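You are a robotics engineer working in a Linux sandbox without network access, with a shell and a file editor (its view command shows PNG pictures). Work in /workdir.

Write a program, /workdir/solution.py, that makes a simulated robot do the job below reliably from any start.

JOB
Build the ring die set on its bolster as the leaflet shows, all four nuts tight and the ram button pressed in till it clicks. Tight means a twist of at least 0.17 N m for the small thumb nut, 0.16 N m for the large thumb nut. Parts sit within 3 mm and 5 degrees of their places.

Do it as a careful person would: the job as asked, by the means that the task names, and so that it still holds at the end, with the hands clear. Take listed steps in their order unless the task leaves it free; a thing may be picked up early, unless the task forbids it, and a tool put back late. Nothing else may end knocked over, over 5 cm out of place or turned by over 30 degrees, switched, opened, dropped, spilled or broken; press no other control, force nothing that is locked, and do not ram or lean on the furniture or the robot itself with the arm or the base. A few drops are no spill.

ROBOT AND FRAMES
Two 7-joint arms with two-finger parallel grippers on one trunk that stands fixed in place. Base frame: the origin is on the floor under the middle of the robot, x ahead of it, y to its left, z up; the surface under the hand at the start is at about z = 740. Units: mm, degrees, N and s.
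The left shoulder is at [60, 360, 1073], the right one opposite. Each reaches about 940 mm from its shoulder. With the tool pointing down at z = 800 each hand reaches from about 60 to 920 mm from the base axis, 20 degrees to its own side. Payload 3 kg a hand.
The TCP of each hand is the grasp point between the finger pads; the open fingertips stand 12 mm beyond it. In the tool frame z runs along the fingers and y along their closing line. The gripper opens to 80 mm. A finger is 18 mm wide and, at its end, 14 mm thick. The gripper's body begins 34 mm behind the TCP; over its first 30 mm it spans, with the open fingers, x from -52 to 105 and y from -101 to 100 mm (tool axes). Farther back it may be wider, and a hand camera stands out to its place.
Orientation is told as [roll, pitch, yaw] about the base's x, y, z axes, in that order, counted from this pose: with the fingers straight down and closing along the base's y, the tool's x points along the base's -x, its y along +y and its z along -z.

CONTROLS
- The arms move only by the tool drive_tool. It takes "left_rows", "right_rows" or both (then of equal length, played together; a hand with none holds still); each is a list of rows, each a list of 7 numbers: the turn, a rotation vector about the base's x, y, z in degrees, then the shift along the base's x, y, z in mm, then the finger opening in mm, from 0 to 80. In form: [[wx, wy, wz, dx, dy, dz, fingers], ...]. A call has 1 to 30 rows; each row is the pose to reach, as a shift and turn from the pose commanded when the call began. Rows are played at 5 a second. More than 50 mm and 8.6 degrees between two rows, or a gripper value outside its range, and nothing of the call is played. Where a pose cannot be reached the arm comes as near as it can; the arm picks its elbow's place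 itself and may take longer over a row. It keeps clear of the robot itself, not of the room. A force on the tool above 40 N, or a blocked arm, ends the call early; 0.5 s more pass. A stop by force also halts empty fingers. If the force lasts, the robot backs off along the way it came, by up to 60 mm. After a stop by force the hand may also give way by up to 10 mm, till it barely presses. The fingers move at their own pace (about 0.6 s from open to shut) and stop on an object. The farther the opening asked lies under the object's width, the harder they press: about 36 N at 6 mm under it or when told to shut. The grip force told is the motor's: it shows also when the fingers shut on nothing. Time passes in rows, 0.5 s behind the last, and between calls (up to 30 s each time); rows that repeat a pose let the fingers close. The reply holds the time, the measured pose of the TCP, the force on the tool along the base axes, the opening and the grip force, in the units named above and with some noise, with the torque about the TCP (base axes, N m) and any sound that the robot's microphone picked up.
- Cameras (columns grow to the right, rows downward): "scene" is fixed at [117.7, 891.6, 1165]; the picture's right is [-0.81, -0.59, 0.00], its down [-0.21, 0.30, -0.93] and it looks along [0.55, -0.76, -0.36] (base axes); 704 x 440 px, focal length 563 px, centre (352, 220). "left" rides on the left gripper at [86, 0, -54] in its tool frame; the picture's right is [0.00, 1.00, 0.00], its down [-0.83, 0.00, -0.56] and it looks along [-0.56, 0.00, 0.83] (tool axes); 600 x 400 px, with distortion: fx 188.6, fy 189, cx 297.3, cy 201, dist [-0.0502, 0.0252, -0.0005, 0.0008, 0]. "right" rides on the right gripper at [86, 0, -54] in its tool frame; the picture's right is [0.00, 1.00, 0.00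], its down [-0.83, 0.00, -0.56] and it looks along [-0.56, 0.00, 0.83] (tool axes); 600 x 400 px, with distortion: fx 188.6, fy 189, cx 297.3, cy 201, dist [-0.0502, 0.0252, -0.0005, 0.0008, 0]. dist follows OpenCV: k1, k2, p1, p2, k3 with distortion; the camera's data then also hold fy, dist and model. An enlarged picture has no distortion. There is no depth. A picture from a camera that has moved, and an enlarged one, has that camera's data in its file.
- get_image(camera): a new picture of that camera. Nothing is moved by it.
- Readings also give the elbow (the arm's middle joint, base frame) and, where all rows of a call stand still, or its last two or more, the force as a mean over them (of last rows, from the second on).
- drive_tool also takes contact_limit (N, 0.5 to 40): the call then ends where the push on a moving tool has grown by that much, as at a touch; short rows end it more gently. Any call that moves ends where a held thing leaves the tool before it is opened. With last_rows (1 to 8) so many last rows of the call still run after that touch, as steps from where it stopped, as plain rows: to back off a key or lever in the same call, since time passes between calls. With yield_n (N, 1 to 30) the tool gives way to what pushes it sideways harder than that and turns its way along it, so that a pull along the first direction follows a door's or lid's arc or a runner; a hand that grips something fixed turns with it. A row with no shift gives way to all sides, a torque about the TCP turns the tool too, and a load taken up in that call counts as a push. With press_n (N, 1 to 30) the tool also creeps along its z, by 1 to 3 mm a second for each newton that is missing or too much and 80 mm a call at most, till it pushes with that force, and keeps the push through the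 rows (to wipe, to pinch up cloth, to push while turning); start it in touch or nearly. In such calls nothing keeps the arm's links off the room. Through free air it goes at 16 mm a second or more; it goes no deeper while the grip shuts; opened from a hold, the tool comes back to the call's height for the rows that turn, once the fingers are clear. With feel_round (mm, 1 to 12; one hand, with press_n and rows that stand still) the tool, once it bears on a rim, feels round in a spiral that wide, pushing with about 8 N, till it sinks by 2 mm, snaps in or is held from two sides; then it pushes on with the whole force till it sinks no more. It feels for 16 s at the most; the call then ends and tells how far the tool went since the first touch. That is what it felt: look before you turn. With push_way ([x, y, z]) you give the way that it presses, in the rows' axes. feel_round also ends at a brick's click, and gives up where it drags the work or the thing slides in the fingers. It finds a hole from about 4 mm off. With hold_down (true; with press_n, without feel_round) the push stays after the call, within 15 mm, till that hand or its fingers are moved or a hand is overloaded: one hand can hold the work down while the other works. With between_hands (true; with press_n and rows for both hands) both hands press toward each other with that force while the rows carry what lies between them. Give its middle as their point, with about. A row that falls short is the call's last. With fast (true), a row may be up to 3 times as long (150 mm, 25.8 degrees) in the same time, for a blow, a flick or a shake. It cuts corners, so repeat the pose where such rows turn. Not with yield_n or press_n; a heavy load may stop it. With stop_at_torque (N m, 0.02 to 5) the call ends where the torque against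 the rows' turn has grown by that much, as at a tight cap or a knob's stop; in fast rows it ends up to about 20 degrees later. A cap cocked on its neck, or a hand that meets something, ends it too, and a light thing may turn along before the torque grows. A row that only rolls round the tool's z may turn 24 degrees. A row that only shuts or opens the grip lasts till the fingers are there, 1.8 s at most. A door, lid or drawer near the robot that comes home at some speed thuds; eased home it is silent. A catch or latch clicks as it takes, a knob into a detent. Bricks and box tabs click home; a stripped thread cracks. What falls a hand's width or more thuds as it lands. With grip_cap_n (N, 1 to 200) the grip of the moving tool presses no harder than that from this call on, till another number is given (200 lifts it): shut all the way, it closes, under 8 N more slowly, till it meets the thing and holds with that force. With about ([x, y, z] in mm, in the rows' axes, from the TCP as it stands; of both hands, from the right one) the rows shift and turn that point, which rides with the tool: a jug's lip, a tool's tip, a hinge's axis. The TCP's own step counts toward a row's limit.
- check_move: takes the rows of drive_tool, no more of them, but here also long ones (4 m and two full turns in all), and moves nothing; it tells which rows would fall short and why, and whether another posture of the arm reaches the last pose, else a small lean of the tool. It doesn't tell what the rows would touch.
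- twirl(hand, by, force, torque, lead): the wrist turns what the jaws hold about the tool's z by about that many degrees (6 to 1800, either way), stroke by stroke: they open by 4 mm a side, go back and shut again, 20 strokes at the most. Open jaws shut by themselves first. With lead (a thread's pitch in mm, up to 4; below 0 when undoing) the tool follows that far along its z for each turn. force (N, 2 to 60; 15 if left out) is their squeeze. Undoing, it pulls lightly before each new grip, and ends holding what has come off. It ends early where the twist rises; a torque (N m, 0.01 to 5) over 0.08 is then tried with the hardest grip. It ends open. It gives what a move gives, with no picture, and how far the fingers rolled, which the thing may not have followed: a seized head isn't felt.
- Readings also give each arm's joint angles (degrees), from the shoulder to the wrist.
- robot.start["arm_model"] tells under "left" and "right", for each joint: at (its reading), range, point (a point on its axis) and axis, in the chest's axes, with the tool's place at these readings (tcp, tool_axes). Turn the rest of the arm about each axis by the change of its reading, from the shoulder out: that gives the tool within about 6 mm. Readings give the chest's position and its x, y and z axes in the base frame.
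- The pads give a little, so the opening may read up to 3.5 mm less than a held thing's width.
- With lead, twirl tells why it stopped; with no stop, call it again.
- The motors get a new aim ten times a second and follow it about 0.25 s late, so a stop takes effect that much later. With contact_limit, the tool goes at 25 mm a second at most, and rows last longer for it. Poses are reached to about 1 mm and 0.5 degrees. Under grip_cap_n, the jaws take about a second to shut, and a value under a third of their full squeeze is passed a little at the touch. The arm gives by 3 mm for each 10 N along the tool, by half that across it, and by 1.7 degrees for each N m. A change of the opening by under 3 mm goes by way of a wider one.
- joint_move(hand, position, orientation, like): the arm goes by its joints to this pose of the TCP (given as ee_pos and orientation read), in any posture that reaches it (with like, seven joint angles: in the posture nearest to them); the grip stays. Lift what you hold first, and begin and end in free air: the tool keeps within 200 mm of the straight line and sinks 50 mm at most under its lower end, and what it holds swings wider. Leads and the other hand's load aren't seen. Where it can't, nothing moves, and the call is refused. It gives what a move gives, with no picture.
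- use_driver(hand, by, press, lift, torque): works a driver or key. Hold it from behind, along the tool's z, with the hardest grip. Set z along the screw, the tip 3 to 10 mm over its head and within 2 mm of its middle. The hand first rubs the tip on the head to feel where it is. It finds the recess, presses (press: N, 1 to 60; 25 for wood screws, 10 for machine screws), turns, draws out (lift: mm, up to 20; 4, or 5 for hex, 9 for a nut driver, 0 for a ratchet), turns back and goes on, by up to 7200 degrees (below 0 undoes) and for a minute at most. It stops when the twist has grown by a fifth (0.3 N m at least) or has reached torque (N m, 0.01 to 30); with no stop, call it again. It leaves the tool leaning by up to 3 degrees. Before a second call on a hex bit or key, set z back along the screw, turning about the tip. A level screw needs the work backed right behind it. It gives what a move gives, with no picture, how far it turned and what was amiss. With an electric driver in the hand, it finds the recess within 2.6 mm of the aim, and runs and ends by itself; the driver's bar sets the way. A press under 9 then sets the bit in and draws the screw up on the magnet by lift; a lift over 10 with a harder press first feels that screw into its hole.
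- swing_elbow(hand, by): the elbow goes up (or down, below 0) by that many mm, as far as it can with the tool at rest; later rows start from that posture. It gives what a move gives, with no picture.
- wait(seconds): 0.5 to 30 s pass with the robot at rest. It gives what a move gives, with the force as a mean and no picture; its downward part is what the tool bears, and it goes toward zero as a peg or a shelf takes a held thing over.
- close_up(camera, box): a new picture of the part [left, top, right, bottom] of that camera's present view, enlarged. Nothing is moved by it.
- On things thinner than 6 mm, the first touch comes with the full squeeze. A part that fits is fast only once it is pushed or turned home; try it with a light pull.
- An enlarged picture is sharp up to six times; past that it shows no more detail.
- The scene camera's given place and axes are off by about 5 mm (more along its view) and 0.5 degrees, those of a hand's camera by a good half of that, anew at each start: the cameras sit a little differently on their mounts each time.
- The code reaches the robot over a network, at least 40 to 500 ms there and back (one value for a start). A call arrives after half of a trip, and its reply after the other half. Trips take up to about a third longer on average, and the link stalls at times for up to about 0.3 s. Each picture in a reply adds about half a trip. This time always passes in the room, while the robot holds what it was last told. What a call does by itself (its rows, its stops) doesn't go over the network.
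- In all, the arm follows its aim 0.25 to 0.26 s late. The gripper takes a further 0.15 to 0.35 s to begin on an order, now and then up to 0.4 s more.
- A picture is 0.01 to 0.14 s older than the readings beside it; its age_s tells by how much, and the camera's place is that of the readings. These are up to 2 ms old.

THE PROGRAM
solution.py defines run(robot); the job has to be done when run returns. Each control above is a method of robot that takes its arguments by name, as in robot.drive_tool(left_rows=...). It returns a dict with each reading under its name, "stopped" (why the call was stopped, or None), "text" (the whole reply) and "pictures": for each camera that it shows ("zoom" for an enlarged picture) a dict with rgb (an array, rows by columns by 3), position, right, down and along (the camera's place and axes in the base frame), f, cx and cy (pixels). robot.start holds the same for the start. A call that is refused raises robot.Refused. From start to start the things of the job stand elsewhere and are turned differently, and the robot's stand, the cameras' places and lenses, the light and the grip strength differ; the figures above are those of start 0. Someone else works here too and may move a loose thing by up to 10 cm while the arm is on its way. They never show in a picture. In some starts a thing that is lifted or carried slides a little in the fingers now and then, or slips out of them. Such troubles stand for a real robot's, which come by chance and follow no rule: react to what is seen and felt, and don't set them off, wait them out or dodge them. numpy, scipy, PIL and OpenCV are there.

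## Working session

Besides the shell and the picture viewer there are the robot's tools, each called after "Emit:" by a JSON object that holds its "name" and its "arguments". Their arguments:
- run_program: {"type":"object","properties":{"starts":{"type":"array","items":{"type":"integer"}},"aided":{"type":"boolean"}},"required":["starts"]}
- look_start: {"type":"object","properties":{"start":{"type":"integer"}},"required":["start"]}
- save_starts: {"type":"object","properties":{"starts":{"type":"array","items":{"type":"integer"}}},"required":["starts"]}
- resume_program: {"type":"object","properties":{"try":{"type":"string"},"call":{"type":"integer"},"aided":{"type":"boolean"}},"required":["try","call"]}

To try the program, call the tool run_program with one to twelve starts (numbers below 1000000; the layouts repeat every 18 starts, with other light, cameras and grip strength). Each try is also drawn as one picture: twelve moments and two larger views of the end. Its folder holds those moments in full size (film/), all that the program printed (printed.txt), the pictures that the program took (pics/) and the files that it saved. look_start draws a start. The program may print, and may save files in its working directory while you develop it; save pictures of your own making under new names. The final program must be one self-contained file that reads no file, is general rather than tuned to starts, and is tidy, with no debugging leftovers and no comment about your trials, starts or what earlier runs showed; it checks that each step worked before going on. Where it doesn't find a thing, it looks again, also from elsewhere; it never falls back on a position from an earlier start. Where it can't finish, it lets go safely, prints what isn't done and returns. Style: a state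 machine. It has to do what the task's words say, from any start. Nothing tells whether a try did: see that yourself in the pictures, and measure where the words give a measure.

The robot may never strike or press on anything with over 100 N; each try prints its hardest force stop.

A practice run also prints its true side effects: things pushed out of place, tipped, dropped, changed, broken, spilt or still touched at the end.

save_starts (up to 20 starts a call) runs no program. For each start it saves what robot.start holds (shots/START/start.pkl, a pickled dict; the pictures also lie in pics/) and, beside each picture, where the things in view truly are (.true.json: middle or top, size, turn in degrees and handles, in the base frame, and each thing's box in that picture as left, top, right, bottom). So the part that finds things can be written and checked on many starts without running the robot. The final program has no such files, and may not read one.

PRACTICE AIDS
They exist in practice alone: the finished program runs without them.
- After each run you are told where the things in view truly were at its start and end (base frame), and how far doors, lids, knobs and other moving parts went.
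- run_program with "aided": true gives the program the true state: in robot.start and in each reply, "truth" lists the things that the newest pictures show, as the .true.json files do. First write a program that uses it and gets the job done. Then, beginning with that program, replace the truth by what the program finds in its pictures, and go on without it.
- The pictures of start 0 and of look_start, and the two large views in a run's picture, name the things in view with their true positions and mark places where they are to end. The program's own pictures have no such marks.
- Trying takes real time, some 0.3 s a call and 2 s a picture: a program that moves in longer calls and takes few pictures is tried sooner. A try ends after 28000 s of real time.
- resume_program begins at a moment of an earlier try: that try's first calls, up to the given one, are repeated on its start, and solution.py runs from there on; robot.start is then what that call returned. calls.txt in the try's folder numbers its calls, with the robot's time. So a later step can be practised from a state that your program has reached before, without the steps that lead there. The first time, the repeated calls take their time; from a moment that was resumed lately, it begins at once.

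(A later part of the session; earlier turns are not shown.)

View /workdir/pics/m.png

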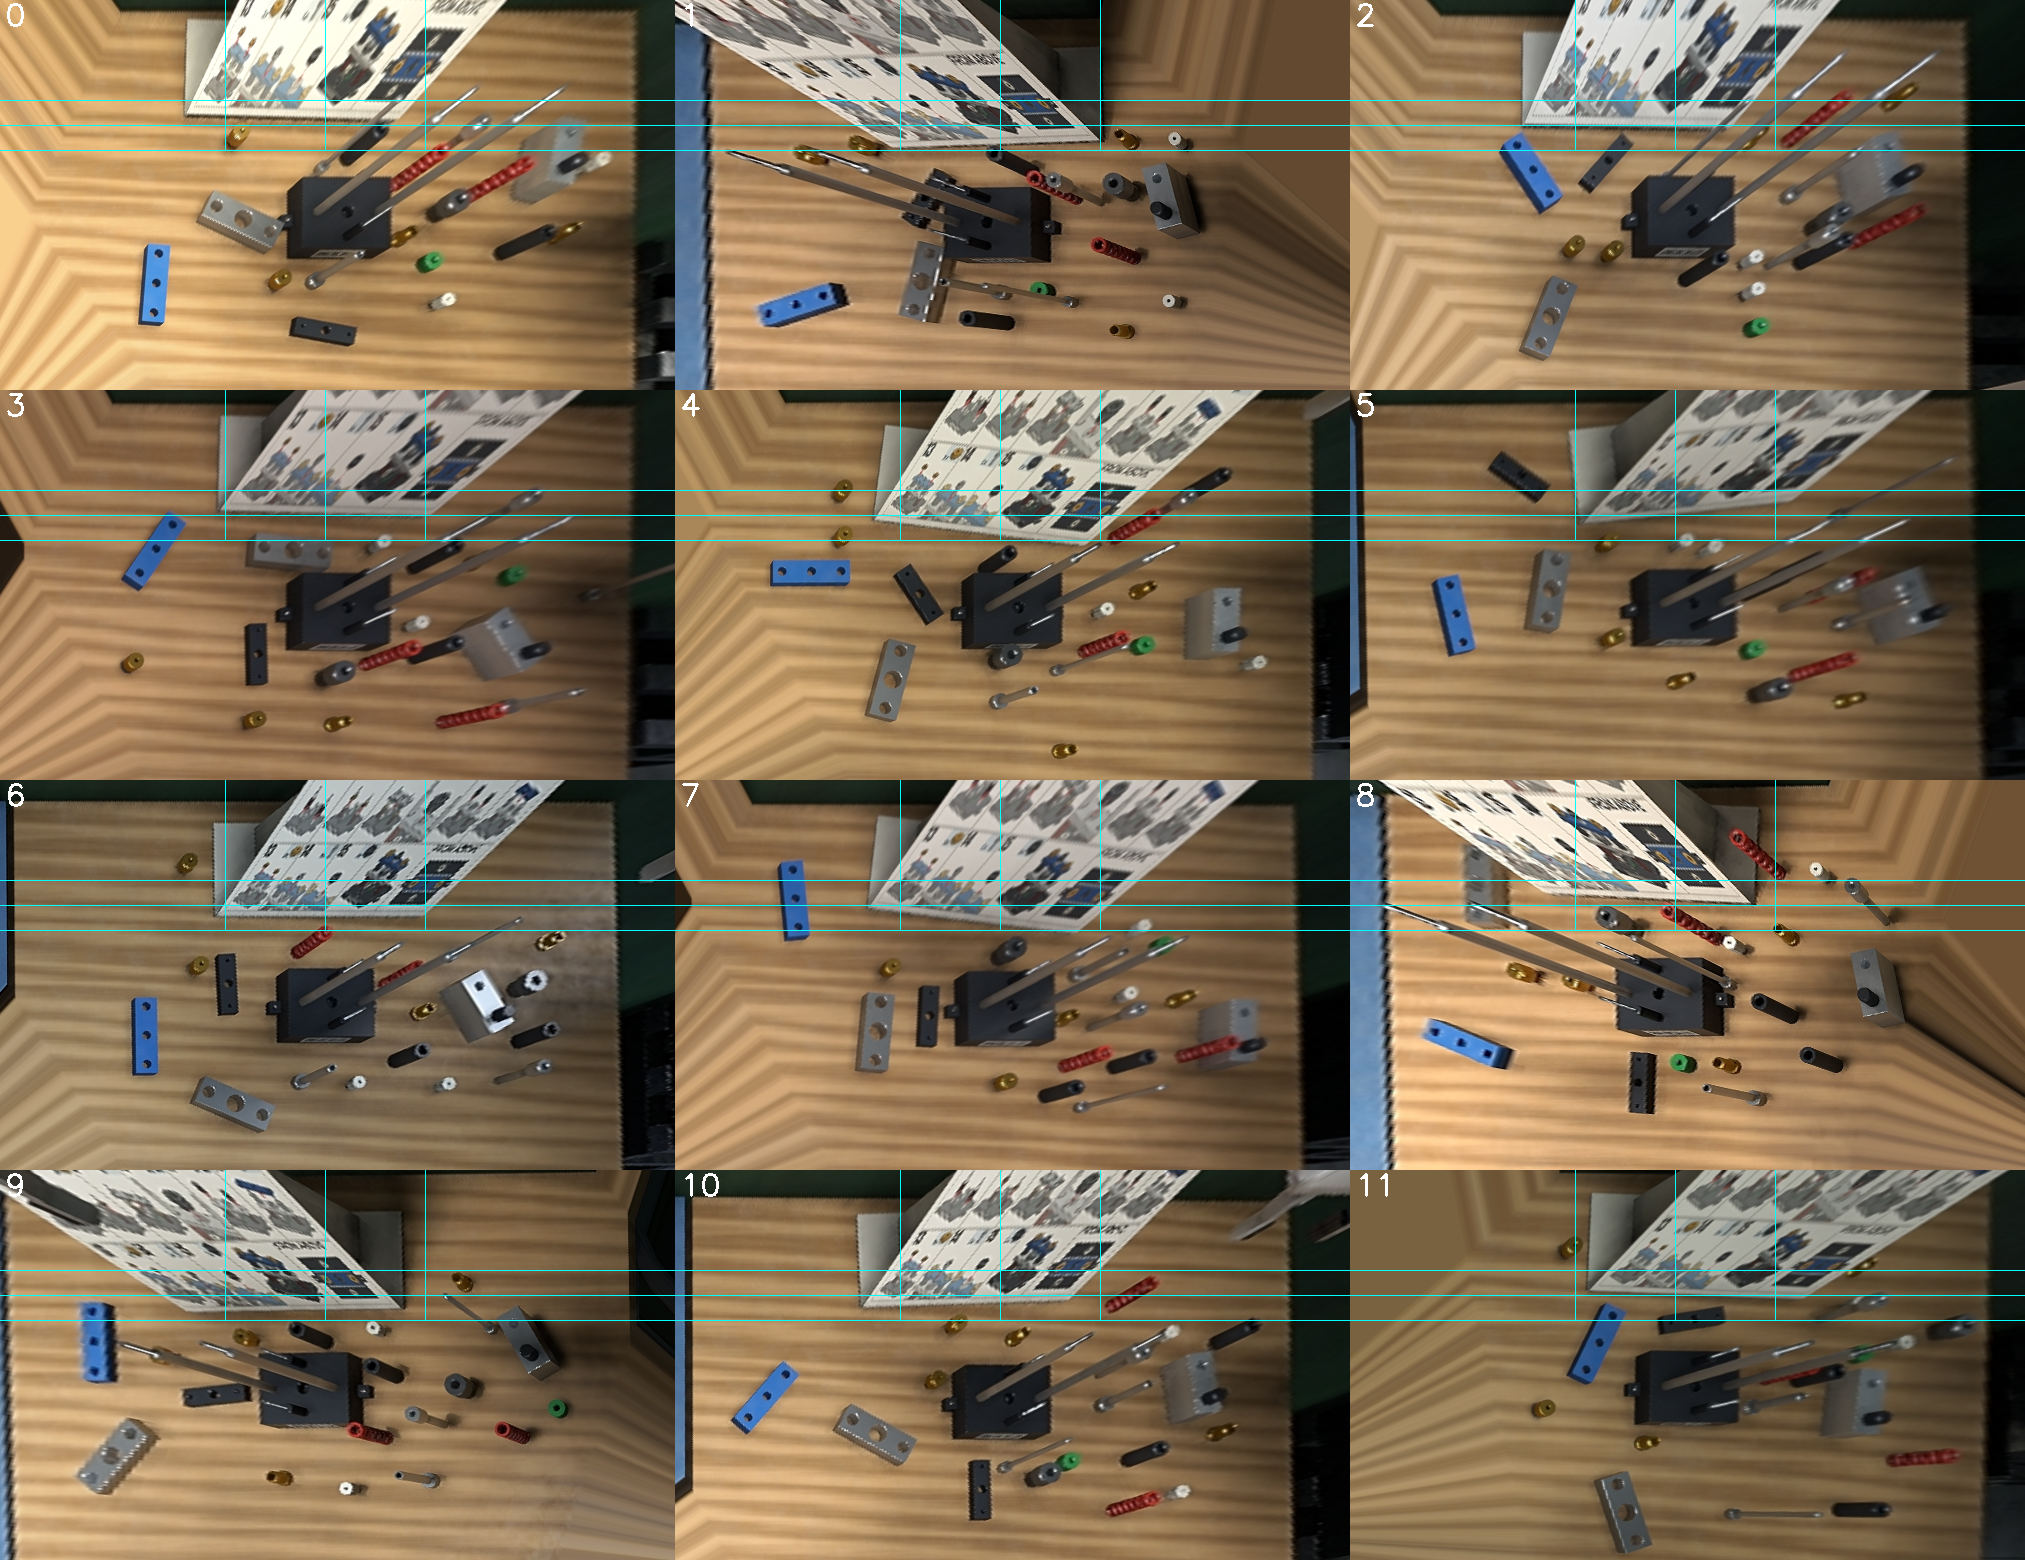

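```bash
cd /workdir; ls; ls dev runs; cat dev/a_head.py dev/b_shape.py dev/c_vision.py
```

```text
dev
lay.py
mont.py
pics
runs
shots
solution.py
start0
dev:
a_head.py
b_shape.py
bol.pkl
c_vision.py
cal0.pkl
m1.py
m2.py
m3.py
m4.py
m5.py
meas.py
t_bol.py
tri.py

runs:
002_start0
003_start0
004_start0
005_start0
006_start0
008_start0
008_start18
009_start0
010_start1
"""Builds the ring die set on its bolster, in the order of the leaflet.

Lengths are in mm, angles in degrees, places in the robot's base frame.  Heights
called "level" count from the bench top.
"""
import itertools
from dataclasses import dataclass, field
from enum import Enum, auto

import cv2
import numpy as np
from scipy import fft, ndimage
from scipy.spatial.transform import Rotation

BENCH = 740.0
X, Y, UP = np.eye(3)


def turn(vector):
    """Rotation matrix of a rotation vector in degrees."""
    return Rotation.from_rotvec(np.asarray(vector, float), degrees=True).as_matrix()


def turn_vector(matrix):
    return Rotation.from_matrix(matrix).as_rotvec(degrees=True)


def unit(vector):
    return vector / max(np.linalg.norm(vector), 1e-9)


def heading(vector):
    return np.degrees(np.arctan2(vector[1], vector[0]))


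def angle_between(a, b):
    return np.degrees(np.arccos(np.clip(unit(a) @ unit(b), -1, 1)))


class Pose:
    """A rigid placement: axes R (as columns) and origin p."""

    def __init__(self, p=(0, 0, 0), R=np.eye(3)):
        self.p, self.R = np.array(p, float), np.array(R, float)

    def __call__(self, points):
        return np.asarray(points, float) @ self.R.T + self.p

    def __matmul__(self, other):
        return Pose(self(other.p), self.R @ other.R)

    def inverse(self):
        return Pose(-self.R.T @ self.p, self.R.T)

    def shifted(self, shift):
        return Pose(self.p + shift, self.R)

    def turned(self, vector, about):
        R = turn(vector)
        return Pose(about + R @ (self.p - about), R @ self.R)

    @property
    def axis(self):
        return self.R[:, 2]

    @property
    def level(self):
        return self.p[2] - BENCH


def standing(x, y, level=0.0, yaw=0.0):
    return Pose((x, y, BENCH + level), turn(UP * yaw))


# ---------------------------------------------------------------- shapes

class Shape:
    """Upright cylinders (x, y, r, z0, z1), boxes (x, y, hx, hy, z0, z1) and rims of holes (x, y, r, z)."""

    def __init__(self, cylinders=(), boxes=(), rims=()):
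        self.cylinders, self.boxes, self.rims = list(cylinders), list(boxes), list(rims)
        self.height = max(b[-1] for b in self.cylinders + self.boxes)
        self.radius = max([np.hypot(x, y) + r for x, y, r, *_ in self.cylinders]
                          + [np.hypot(abs(x) + hx, abs(y) + hy) for x, y, hx, hy, *_ in self.boxes])

    def sharp_edges(self, spacing):
        """Points and tangents of the edges that do not depend on the viewpoint."""
        circles = self.rims + [(x, y, r, z) for x, y, r, *ends in self.cylinders for z in ends]
        pieces = [circle_points(*c, spacing) for c in circles]
        for x, y, hx, hy, *ends in self.boxes:
            corners = [(x + hx, y + hy), (x - hx, y + hy), (x - hx, y - hy), (x + hx, y - hy)]
            pieces += [line_points((*corners[i - 1], z), (*corners[i], z), spacing)
                       for i in range(4) for z in ends]
        return [np.vstack(column) for column in zip(*pieces)]

    def edges(self, eye, spacing):
        """Points and tangents of all edges and outlines that can be seen from eye."""
        pieces = [self.sharp_edges(spacing)]
        for x, y, r, z0, z1 in self.cylinders:
            offset = eye[:2] - (x, y)
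            if np.linalg.norm(offset) > r:
                spread = np.arccos(r / np.linalg.norm(offset))
                for a in np.radians(heading(offset)) + np.array([spread, -spread]):
                    foot = (x + r * np.cos(a), y + r * np.sin(a))
                    pieces.append(line_points((*foot, z0), (*foot, z1), spacing))
        points, tangents = (np.vstack(column) for column in zip(*pieces))
        seen = ~self.hides(eye, points)
        return points[seen], tangents[seen]

    def hides(self, eye, points, grow=-0.15):
        """Which of the points lie behind this shape as seen from eye."""
        ray = eye - points
        ray[np.abs(ray) < 1e-9] = 1e-9

        def slab(axis, low, high):
            a, b = ((bound - points[:, axis]) / ray[:, axis] for bound in (low - grow, high + grow))
            return np.minimum(a, b), np.maximum(a, b)

        def crosses(*spans):
            enter, leave = zip(*spans)
            return np.maximum(np.max(enter, 0), 0) < np.minimum(np.min(leave, 0), 1)

        hidden = np.zeros(len(points), bool)
        for x, y, r, z0, z1 in self.cylinders:
            q = points[:, :2] - (x, y)
            a, b = (ray[:, :2] ** 2).sum(1), (q * ray[:, :2]).sum(1)
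            root = np.sqrt(np.maximum(b * b - a * ((q * q).sum(1) - (r + grow) ** 2), 0))
            hidden |= crosses(((-b - root) / a, (-b + root) / a), slab(2, z0, z1))
        for x, y, hx, hy, z0, z1 in self.boxes:
            hidden |= crosses(slab(0, x - hx, x + hx), slab(1, y - hy, y + hy), slab(2, z0, z1))
        return hidden

    def distance(self, points):
        """Distance of each point from the shape, below zero inside."""
        nearest = np.full(len(points), np.inf)
        px, py, pz = points.T
        gaps = [(np.hypot(px - x, py - y) - r, np.maximum(z0 - pz, pz - z1))
                for x, y, r, z0, z1 in self.cylinders]
        gaps += [(np.abs(px - x) - hx, np.abs(py - y) - hy, np.maximum(z0 - pz, pz - z1))
                 for x, y, hx, hy, z0, z1 in self.boxes]
        for gap in map(np.array, gaps):
            outside = np.sqrt((np.maximum(gap, 0) ** 2).sum(0))
            nearest = np.minimum(nearest, outside + np.minimum(gap.max(0), 0))
        return nearest


def circle_points(x, y, r, z, spacing):
    a = np.linspace(0, 2 * np.pi, max(12, int(2 * np.pi * r / spacing)), endpoint=False)
    return (np.c_[x + r * np.cos(a), y + r * np.sin(a), np.full(len(a), z)],
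            np.c_[-np.sin(a), np.cos(a), np.zeros(len(a))])


def line_points(start, end, spacing):
    start, end = np.array(start, float), np.array(end, float)
    count = max(1, int(np.linalg.norm(end - start) / spacing))
    share = (np.arange(count)[:, None] + 0.5) / count
    return start + share * (end - start), np.tile(unit(end - start), (count, 1))


# ---------------------------------------------------------------- seeing

class View:
    """An enlarged picture from a hand's camera."""

    def __init__(self, picture, arm):
        self.arm = arm
        self.rgb = picture["rgb"]
        self.focal = picture["f"]
        self.centre = np.array([picture["cx"], picture["cy"]]) - 0.5
        axes = np.c_[picture["right"], picture["down"], picture["along"]]
        self.reported = Pose(picture["position"], Rotation.from_matrix(axes).as_matrix())
        smooth = cv2.GaussianBlur(self.rgb.astype(np.float32), (0, 0), 0.8)
        self.tones = 100 * np.log(smooth + 40)

    @property
    def camera(self):
        return self.arm.frame @ self.reported @ self.arm.mount_error

    @property
    def tool(self):
        return self.arm.frame @ self.reported @ CAMERA_MOUNT.inverse()

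    def project(self, points):
        local = self.camera.inverse()(points)
        return local[..., :2] / np.maximum(local[..., 2:], 1.0) * self.focal + self.centre

    def inside(self, pixels, margin=3):
        return ((pixels > margin) & (pixels < np.array(self.rgb.shape[1::-1]) - 1 - margin)).all(-1)

    def sample(self, image, pixels):
        pixels = pixels.astype(np.float32)
        return cv2.remap(image, pixels[..., 0], pixels[..., 1], cv2.INTER_LINEAR,
                         borderMode=cv2.BORDER_REPLICATE)

    def plan(self, grid, level):
        """The picture laid out on a level plane, and the mask of what it covers."""
        camera = self.camera
        lens = np.array([[self.focal, 0, self.centre[0]], [0, self.focal, self.centre[1]], [0, 0, 1]])
        cell_to_ray = np.c_[X * grid.step, Y * grid.step, np.r_[grid.low, BENCH + level] - camera.p]
        warp = dict(M=lens @ camera.R.T @ cell_to_ray, dsize=grid.size,
                    flags=cv2.INTER_LINEAR | cv2.WARP_INVERSE_MAP)
        blur = 0.45 * grid.step * self.focal / (camera.p[2] - BENCH - level)
        tones = cv2.GaussianBlur(self.tones, (0, 0), blur) if blur > 0.9 else self.tones
        covered = cv2.warpPerspective(np.ones(tones.shape[:2], np.uint8), **warp)
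        return (cv2.warpPerspective(tones, borderMode=cv2.BORDER_REPLICATE, **warp),
                cv2.erode(covered, np.ones((5, 5), np.uint8)).astype(np.float32))


class Grid:
    """A rectangle of the bench, cut into square cells; keeps the edge maps made for it."""

    def __init__(self, views, low, high, step):
        self.views, self.low, self.step = views, np.array(low, float), step
        self.size = tuple(fft.next_fast_len(int(n)) for n in (np.array(high) - low) / step)
        self.spectra = {}

    def edge_spectrum(self, level):
        """Spectrum of the edges on a level plane: strength 0..1, phase twice their direction."""
        if level not in self.spectra:
            total, count = 0, 1e-3
            for view in self.views:
                tones, covered = view.plan(self, level)
                gx, gy = (cv2.Sobel(tones, -1, *order, scale=1 / 8) for order in ((1, 0), (0, 1)))
                xx, yy, xy = (np.einsum("ijk,ijk->ij", a, b) for a, b in ((gx, gx), (gy, gy), (gx, gy)))
                total = total + covered * (xx - yy + 2j * xy) / (xx + yy + FAINT_EDGE ** 2)
                count = count + covered
            self.spectra[level] = fft.fft2((total / count).astype(np.complex64))
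        return self.spectra[level]

    def match(self, outline, yaw):
        """For each cell, how well the edges agree with a level outline standing there."""
        points, tangents = (v @ turn(UP * yaw).T for v in outline)
        phase = (tangents[:, 1] - 1j * tangents[:, 0]) ** 2
        cells = np.round(points[:, :2] / self.step).astype(int) % self.size
        spectrum = 0
        for level in np.unique(points[:, 2]):
            here = points[:, 2] == level
            stamp = np.zeros(self.size[::-1], np.complex64)
            np.add.at(stamp, (cells[here, 1], cells[here, 0]), phase[here])
            spectrum = spectrum + self.edge_spectrum(level) * np.conj(fft.fft2(stamp))
        return fft.ifft2(spectrum).real / len(points)

    def best_places(self, shape, count, yaws=(0.0,)):
        """The likeliest poses of a shape that stands on the bench."""
        points, tangents = shape.edges(np.array([0, 0, 1e5]), self.step / 2)
        on_top = ~shape.hides(np.array([0, 0, 1e5]), points + 0.5 * UP, grow=0.1)
        outline = points[on_top], tangents[on_top]
        best, best_yaw = np.full(self.size[::-1], -np.inf), np.zeros(self.size[::-1])
        for yaw in yaws:
            score = self.match(outline, yaw)
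            best_yaw[score > best] = yaw
            best = np.maximum(best, score)
        rows, columns = np.nonzero(best == ndimage.maximum_filter(best, int(12 / self.step) | 1))
        order = np.argsort(-best[rows, columns])[:count]
        return [standing(*(self.low + self.step * np.array([c, r])), yaw=best_yaw[r, c])
                for r, c in zip(rows[order], columns[order])]


class EdgeMatch:
    """The edges of a posed shape, matched to those in one view within reach (mm)."""

    def __init__(self, view, shape, pose, reach, screens=()):
        camera = view.camera
        scale = view.focal / np.linalg.norm(pose.p - camera.p)
        points, tangents = shape.edges(pose.inverse()(camera.p), np.clip(2.5 / scale, 0.8, 3.0))
        points, tangents = pose(points), tangents @ pose.R.T
        pixels = view.project(points)
        usable = view.inside(pixels)
        for screen, at in screens:
            back = at.inverse()
            usable &= ~screen.hides(back(camera.p), back(points), grow=0.6)
        self.share = usable.mean() if len(usable) else 0.0
        points, tangents, pixels = points[usable], tangents[usable], pixels[usable]
        self.count = len(points)
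        self.offset, self.weight, self.support = np.zeros(0), np.zeros(0), 0.0
        self.by_pose = self.by_camera = np.zeros((0, 6))
        if not self.count:
            return
        along = view.project(points + 0.1 * tangents) - pixels
        normal = np.c_[-along[:, 1], along[:, 0]] / np.maximum(np.hypot(*along.T), 1e-9)[:, None]
        span = max(1.5, reach * scale)
        self.offset, strength = self.nearest_edges(view, pixels, normal, span)
        self.weight = strength / (1 + (self.offset / max(0.6, span / 3)) ** 2)
        self.support = float(np.mean(strength * (np.abs(self.offset) < max(1.0, 0.6 * scale))))
        local = camera.inverse()(points)
        slope = np.c_[normal, -(normal * local[:, :2]).sum(1) / local[:, 2]] * view.focal / local[:, 2:]
        in_base = slope @ camera.R.T
        self.by_pose = np.c_[in_base, np.radians(np.cross(points - pose.p, in_base))]
        self.by_camera = -np.c_[slope, np.radians(np.cross(local, slope))]

    @staticmethod
    def nearest_edges(view, pixels, normal, span):
        """Offset (pixels, along the normal) and strength (0..1) of the best edge near each pixel."""
        steps = np.arange(-np.ceil(span) - 1, np.ceil(span) + 1.1, 0.5)
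        line = pixels[:, None] + normal[:, None] * steps[:, None]
        side = np.c_[normal[:, 1], -normal[:, 0]][:, None]
        left, middle, right = (view.sample(view.tones, line + k * side) for k in (-1, 0, 1))
        profile = (left + middle + right) / 3
        across = np.linalg.norm(profile[:, 2:] - profile[:, :-2], axis=2)
        lengthwise = np.linalg.norm(right - left, axis=2)[:, 2:-2] / 2
        before, here, after = across[:, :-2], across[:, 1:-1], across[:, 2:]
        steps = steps[2:-2]
        strength = ((here >= before) & (here > after)) * here ** 2 / (
            here ** 2 + FAINT_EDGE ** 2 + 4 * lengthwise ** 2)
        pick = np.arange(len(pixels)), np.argmax(strength * here ** 0.25 * np.exp(-(steps / span) ** 2), 1)
        bend = np.minimum(before[pick] - 2 * here[pick] + after[pick], -1e-6)
        return steps[pick[1]] + np.clip(0.25 * (before[pick] - after[pick]) / bend, -0.5, 0.5), strength[pick]


def solve_weighted(slopes, offsets, weights, moved, spread):
    """One least-squares step that also pulls what has moved so far back, by its expected spread."""
    pull = 1 / np.asarray(spread, float) ** 2
    weighted = slopes * weights[:, None]
    return np.linalg.solve(weighted.T @ slopes + np.diag(pull), weighted.T @ offsets - pull * moved)


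def fit(views, shape, pose, spread, screens=(), reaches=(3, 2, 1.5, 1, 0.7, 0.7)):
    """Fits a shape to the views.  Spread: how freely it may shift and turn along the base's axes.

    Returns its pose and the share of its edges that the views bear out.
    """
    moved, support = np.zeros(6), 0.0
    for reach in reaches:
        matches = [m for m in (EdgeMatch(v, shape, pose, reach, screens) for v in views) if m.share > 0.3]
        if not matches:
            return pose, 0.0
        support = np.average([m.support for m in matches], weights=[m.share for m in matches])
        step = solve_weighted(np.vstack([m.by_pose for m in matches]), np.hstack([m.offset for m in matches]),
                              np.hstack([m.weight for m in matches]), moved, np.maximum(spread, 1e-4))
        moved += step
        pose = pose.turned(step[3:], pose.p).shifted(step[:3])
    return pose, support
```

View /workdir/start0/pics/000_scene.png

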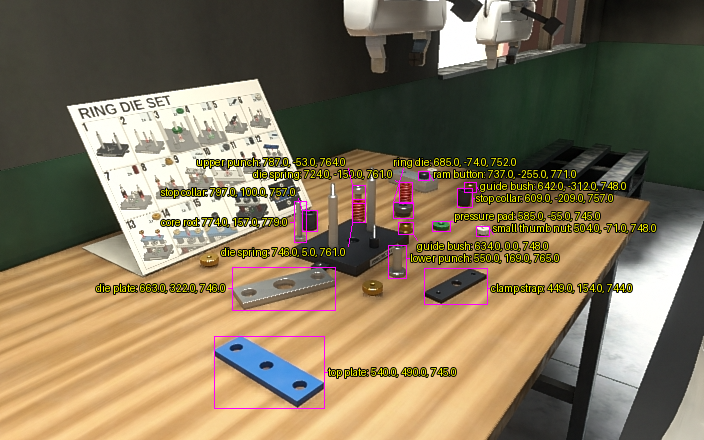

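```bash
cd /workdir; cat dev/meas.py; cat dev/m3.py; cat dev/t_bol.py; cat lay.py; cat solution.py; ls pics
```

```text
# dev-only: free-dimension edge fitting
import numpy as np, cv2
from scipy.spatial.transform import Rotation as Rot
from scipy.optimize import least_squares
class V:
    def __init__(s,p,key):
        s.rgb=p['rgb']; s.img=cv2.GaussianBlur(p['rgb'].astype(np.float32),(0,0),0.8)
        R=np.array([p['right'],p['down'],p['along']]); u,_,vt=np.linalg.svd(R); s.R0=u@vt; s.p0=np.array(p['position'],float)
        s.f,s.cx,s.cy=p['f'],p['cx'],p['cy']; s.key=key; s.set(np.zeros(7))
    def set(s,c):
        s.R=Rot.from_rotvec(np.radians(c[3:6])).as_matrix()@s.R0; s.p=s.p0+s.R0.T@c[:3]; s.k=1+(c[6]/100 if len(c)>6 else 0)
    def proj(s,P):
        X=(P-s.p)@s.R.T; return X[:,:2]/X[:,2:]*s.f*s.k+[s.cx-OFF,s.cy-OFF]
OFF=0.5
def edges(shape,eye,n=48):
    P=[];T=[];I=[]
    a=np.linspace(0,2*np.pi,n,endpoint=False); c,s=np.cos(a),np.sin(a); o=np.ones(n); t=np.linspace(.08,.92,n//3)[:,None]
    def line(A,B,k):
        A,B=np.array(A,float),np.array(B,float); P.append(A+t*(B-A)); T.append(np.tile((B-A)/np.linalg.norm(B-A),(len(t),1))); I.append(np.full(len(t),k))
    for k,b in enumerate(shape):
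        if b[0]=='ring':
            _,x,y,r,z=b; P.append(np.c_[x+r*c,y+r*s,z*o]);T.append(np.c_[-s,c,0*o]); I.append(np.full(n,k))
        elif b[0]=='cyl':
            _,x,y,r,z0,z1=b
            for z in(z0,z1): P.append(np.c_[x+r*c,y+r*s,z*o]);T.append(np.c_[-s,c,0*o]); I.append(np.full(n,k))
            d=np.hypot(eye[0]-x,eye[1]-y); th=np.arctan2(eye[1]-y,eye[0]-x); w=np.arccos(min(1,r/d))
            for q in(th+w,th-w): line([x+r*np.cos(q),y+r*np.sin(q),z0],[x+r*np.cos(q),y+r*np.sin(q),z1],k)
        elif b[0]=='box':
            _,x,y,hx,hy,z0,z1=b; C=[(x+hx,y+hy),(x-hx,y+hy),(x-hx,y-hy),(x+hx,y-hy)]
            for i in range(4):
                for z in(z0,z1):
                    A=np.array([*C[i],z]);B=np.array([*C[i-1],z]); line(A,(A+B)/2,k); line((A+B)/2,B,k)
    return np.vstack(P),np.vstack(T),np.concatenate(I)
def visible(shape,eye,P,eps=0.15):
    D=eye-P; D/=np.linalg.norm(D,axis=1)[:,None]; D[np.abs(D)<1e-9]=1e-9; ok=np.ones(len(P),bool)
    for b in shape:
        if b[0]=='ring': continue
        z0,z1=b[-2]+eps,b[-1]-eps; ta,tb=(z0-P[:,2])/D[:,2],(z1-P[:,2])/D[:,2]; lo=np.maximum(0,np.minimum(ta,tb));hi=np.maximum(ta,tb)
        if b[0]=='cyl':
            q=P[:,:2]-b[1:3];A=(D[:,:2]**2).sum(1);B=(q*D[:,:2]).sum(1);C=(q*q).sum(1)-(b[3]-eps)**2;disc=B*B-A*C
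            r=np.sqrt(np.maximum(disc,0)); lo=np.maximum(lo,(-B-r)/A);hi=np.minimum(hi,(-B+r)/A)
        else:
            for i in(0,1):
                ta,tb=(b[1+i]-b[3+i]+eps-P[:,i])/D[:,i],(b[1+i]+b[3+i]-eps-P[:,i])/D[:,i]; lo=np.maximum(lo,np.minimum(ta,tb));hi=np.minimum(hi,np.maximum(ta,tb))
        ok&=hi<=lo
    return ok
def search(v,uv,n,rng):
    s=np.arange(-rng-1,rng+1.01,0.5); X=uv[:,None]+n[:,None]*s[None,:,None]
    I=cv2.remap(v.img,X[...,0].astype(np.float32),X[...,1].astype(np.float32),cv2.INTER_LINEAR,borderMode=cv2.BORDER_REPLICATE)
    g=np.linalg.norm(I[:,2:]-I[:,:-2],axis=2); s=s[1:-1]
    pk=(g[:,1:-1]>=g[:,:-2])&(g[:,1:-1]>g[:,2:]); sc=pk*np.sqrt(g[:,1:-1])*np.exp(-.5*(s[1:-1]/rng*1.3)**2)
    k=sc.argmax(1)+1;i=np.arange(len(k)); a,b,c=g[i,k-1],g[i,k],g[i,k+1]
    return s[k]+0.25*(a-c)/np.minimum(a-2*b+c,-1e-6),b*(sc.max(1)>0)
def Rz(a): return Rot.from_euler('z',a,degrees=True).as_matrix()
def fit(model,x0,views,free,ranges=(8,5,3,2,2),verbose=True):
    """model(d)->(shape,R,t); d dict. camera keys: d[key+'0'..'6']"""
    d=dict(x0)
    def cams(d):
        for v in views: v.set(np.array([d.get(v.key+str(i),0) for i in range(7)]))
    for rng in ranges:
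        cams(d); sh,R,t=model(d); M=[]
        for v in views:
            eye=R.T@(v.p-t); P,T,I=edges(sh,eye); ok=visible(sh,eye,P); W=P@R.T+t; uv=v.proj(W); tt=v.proj(W+.1*T@R.T)-uv; L=np.linalg.norm(tt,axis=1);n=np.c_[-tt[:,1],tt[:,0]]/L[:,None]
            H,Wd=v.img.shape[:2]; ok&=(uv[:,0]>3)&(uv[:,0]<Wd-3)&(uv[:,1]>3)&(uv[:,1]<H-3)
            off,g=search(v,uv,n,rng); ok&=g>5; M.append((ok,(uv+n*off[:,None])[ok],n[ok],np.sqrt(np.minimum(g[ok],30)/30),I[ok]))
        def res(x):
            e=dict(d);e.update(zip(free,x));cams(e);sh,R,t=model(e);out=[]
            for v,(ok,q,n,w,I) in zip(views,M):
                P=edges(sh,R.T@(v.p-t))[0][ok]; out.append(((v.proj(P@R.T+t)-q)*n).sum(1)*w)
            return np.concatenate(out)
        s=least_squares(res,[d.get(k,0) for k in free],loss='cauchy',f_scale=max(.4,rng/5),max_nfev=15,x_scale=1.0); d.update(zip(free,s.x))
    cams(d)
    if verbose: print({k:round(float(d[k]),2) for k in free},'med res',np.median(np.abs(s.fun)).round(3),len(s.fun))
    return d
def draw(model,d,v,k=2):
    sh,R,t=model(d); eye=R.T@(v.p-t); P,T,I=edges(sh,eye,96); P=P[visible(sh,eye,P)]; im=cv2.resize(v.rgb,None,fx=k,fy=k,interpolation=cv2.INTER_CUBIC)
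    for u in (v.proj(P@R.T+t)+.5)*k-.5: cv2.circle(im,(int(round(u[0])),int(round(u[1]))),0,(0,255,255),1)
    return im
def sheet(ims,out,cols=3):
    h=max(i.shape[0] for i in ims);w=max(i.shape[1] for i in ims);rows=-(-len(ims)//cols);S=np.zeros((rows*h,cols*w,3),np.uint8)
    for j,i in enumerate(ims): S[j//cols*h:j//cols*h+i.shape[0],j%cols*w:j%cols*w+i.shape[1]]=i
    cv2.imwrite(out,S[...,::-1])
import pickle,meas,sys
from meas import *
D=pickle.load(open('../runs/006_start0/data.pkl','rb'));cal=pickle.load(open('cal0.pkl','rb'))
cal={k:v for k,v in cal.items() if k[:4] in('left','righ')}
def rnd(d):
    sh=[];z=0
    for i in range(3):
        if 'r%d'%i in d: sh.append(('cyl',0,0,d['r%d'%i],z,d['h%d'%i])); z=d['h%d'%i]
    if 'b' in d: sh.append(('ring',0,0,d['b'],z))
    return sh,np.eye(3),np.array([d['x'],d['y'],d.get('z',740)])
def plate(d):
    sh=[('box',0,0,d['hx'],d['hy'],0,d['h']),('ring',0,0,d['rc'],d['h']),('ring',d['e'],0,d['re'],d['h']),('ring',-d['e'],0,d['re'],d['h'])]
    return sh,Rz(d['yaw']),np.array([d['x'],d['y'],740])
def holder(d):
    sh=[('box',d['ox'],0,d['hx'],d['hy'],0,d['h']),('cyl',0,0,d['r'],d['h'],d['h1']),('ring',2*d['ox'],0,d['b'],d['h'])]
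    return sh,Rz(d['yaw']),np.array([d['x'],d['y'],740])
M={'large nut':(rnd,dict(x=539,y=243.5,r0=10,h0=4,r1=16,h1=15,b=4.2)),
'die plate':(plate,dict(x=663,y=322,yaw=65,hx=76,hy=27,h=12,rc=16.5,e=58,re=12)),
'top plate':(plate,dict(x=540,y=490,yaw=-5,hx=76,hy=22,h=10,rc=8.6,e=58,re=9)),
'clamp strap':(plate,dict(x=449,y=154,yaw=80,hx=60,hy=17,h=8,rc=9,e=46,re=4)),
'lower punch':(rnd,dict(x=550,y=169,r0=15,h0=8,r1=8,h1=50,b=5.6)),
'small nut':(rnd,dict(x=504,y=-71,r0=8,h0=5,r1=12.3,h1=15,b=3.4)),
'pad':(rnd,dict(x=585,y=-55,r0=17,h0=10,b=7)),
'ring die':(rnd,dict(x=685,y=-74,r0=16,h0=11,r1=21,h1=23,b=10)),
'spring':(rnd,dict(x=724,y=-150,r0=14,h0=42,b=9.5)),
'collar':(rnd,dict(x=609,y=-209,r0=15,h0=35,b=9.5)),
'bush':(rnd,dict(x=642,y=-312,r0=15,h0=5,r1=11.5,h1=17,b=8.6)),
'button':(holder,dict(x=737,y=-255,yaw=-11,ox=31,hx=55,hy=24,h=28,r=13,h1=41,b=7)),
'upper punch':(rnd,dict(x=787,y=-53,r0=8,h0=37,r1=14,h1=49,b=6.5)),
'core rod':(rnd,dict(x=774,y=157,r0=11,h0=6,r1=5,h1=79))}
ims=[]
for name,(m,d) in M.items():
    if len(sys.argv)>1 and name not in sys.argv[1:]: continue
    views=[V(z['pictures']['zoom'],h) for h,n,P,z,r in D if n==name]
    free=list(d); d.update(cal)
    d=fit(m,d,views,[k for k in free if k in('x','y','yaw')],ranges=(25,12,6),verbose=False)
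    print(name,end=' ');d=fit(m,d,views,free,ranges=(8,5,3,3))
    ims+=[draw(m,d,v,1)[:,100:500] for v in views]
sheet(ims,'../pics/m.png',6)
import pickle,time
exec(open('a_head.py').read()+open('b_shape.py').read()+open('c_vision.py').read())
FAINT_EDGE=4.0
CAMERA_MOUNT=Pose()
class A: frame=Pose();mount_error=Pose()
cyl=[];box=[(0,0,68,85,0,20)]
for s in(1,-1):
    cyl+=[(0,s*58,8,20,121),(0,s*58,3.85,121,141.5),(s*46,0,8.8,20,38),(s*46,0,2.8,38,61)];box.append((0,s*96,12,11,0,8))
B=Shape(cyl,box,[(0,0,11.6,20)])
def undist(p):
    K=np.array([[p['f'],0,p['cx']-.5],[0,p['fy'],p['cy']-.5],[0,0,1]]);K2=K.copy();K2[1,1]=K2[0,0]
    q=dict(p);q['rgb']=cv2.undistort(p['rgb'],K,np.array(p['dist'],float),None,K2)[:250];return q
out=[];ims=[]
for i in range(18):
    d=pickle.load(open(f'../shots/{i}/start.pkl','rb'));t=time.time()
    views=[View(undist(d['pictures'][h]),A) for h in('left','right')]
    g=Grid(views,(330,-450),(950,550),3)
    c=g.best_places(Shape(boxes=box[:1]),4,np.arange(-90,90,3.))
    r=sorted([fit(views,B,p,[9,9,0,0,0,9],reaches=(8,6,4,3,2)) for p in c],key=lambda a:-a[1])
    p=r[0][0];print(i,p.p.round(),round(heading(p.R[:,0]),1),[round(s,2) for _,s in r],round(time.time()-t,1));out.append(p)
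    # plan view in the bolster's frame from the scene camera
    v=View(d['pictures']['scene'],A)
    xs,ys=np.meshgrid(np.arange(450,-330,-2.),np.arange(650,-700,-2.),indexing='ij')
    im=v.sample(v.rgb,v.project(p(np.stack([xs,ys,0*xs],-1)))).copy()
    for x in(150,200,250): cv2.line(im,(0,(450-x)//2),(700,(450-x)//2),(0,255,255),1)
    for y in(-200,0,200): cv2.line(im,((650-y)//2,0),((650-y)//2,150),(0,255,255),1)
    cv2.putText(im,str(i),(5,25),0,1,(255,255,255),2);ims.append(im)
pickle.dump([(p.p,p.R) for p in out],open('bol.pkl','wb'))
from meas import sheet;sheet(ims[:12],'../pics/m.png',3)
import json,pickle,numpy as np
for i in [0,18,17,35,53]:
    d=pickle.load(open(f'shots/{i}/start.pkl','rb'))
    T={}
    for c in ['scene','left','right']:
        for t in json.load(open(f'shots/{i}/pics/000_{c}.true.json'))['things']:
            T[(t['name'],tuple(t['centre']))]=t
    print(i,d['left_ee_pos'],d['left_orientation'],d['right_ee_pos'],d['right_orientation'],d['chest position'],[round(d['pictures'][c]['f'],1) for c in ['scene','left','right']],d['pictures']['scene']['position'],len(T))
    print('    ','; '.join(f"{k[0]} {int(k[1][0])},{int(k[1][1])}"+(f" TILT{t['tilt']}" if t['tilt'] else '')+(f" z{t['foot_top_z']}" if t['foot_top_z'][0] not in(740,) else '') for k,t in sorted(T.items())))
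import numpy as np
def run(robot):
    hand='left';P=np.array([600,250,960.])
    r=robot.joint_move(hand=hand,position=list(P),orientation=[0,0,0])
    def series(name,rows,n,**k):
        nonlocal r
        E=[];O=[]
        for i in range(n):
            s=1 if i%2 else -1
            p=np.array(r[hand+'_ee_pos']);R=(np.array(rows,float)*s)
            r=robot.drive_tool(**{hand+'_rows':[[*map(float,x),80] for x in R]},**k)
            E.append(np.array(r[hand+'_ee_pos'])-p-R[-1,3:]);O.append(r[hand+'_orientation'])
        E=np.array(E);print(name,'step sd',E.std(0).round(2),'lag1',np.round([np.corrcoef(E[1:,i],E[:-1,i])[0,1] for i in range(3)],2),'walk sd',E.cumsum(0).std(0).round(2),np.std(O,0).round(2));print(E.T.round(1))
    series('tiny',[[0,0,0,0,0,.02]]*2,14)
    series('0.2',[[0,0,0,0,0,.2]]*2,14)
    series('3mm',[[0,0,0,0,0,3]]*2,14)
    series('20mm',[[0,0,0,0,0,5*j] for j in(1,2,3,4,4)],14)
    series('back',[[0,0,0,0,0,5*j] for j in(1,2,1,0,0)],10)
    series('rot',[[0,0,10*j,0,0,0] for j in(1,2,3,3)],12)
    series('limit',[[0,0,0,0,0,2*j] for j in(1,2,3,3)],12,contact_limit=5)
    series('yield',[[0,0,0,0,0,2*j] for j in(1,2,3,3)],12,yield_n=3)
m.png
m2.png
scenes0.png
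scenes1.png
```

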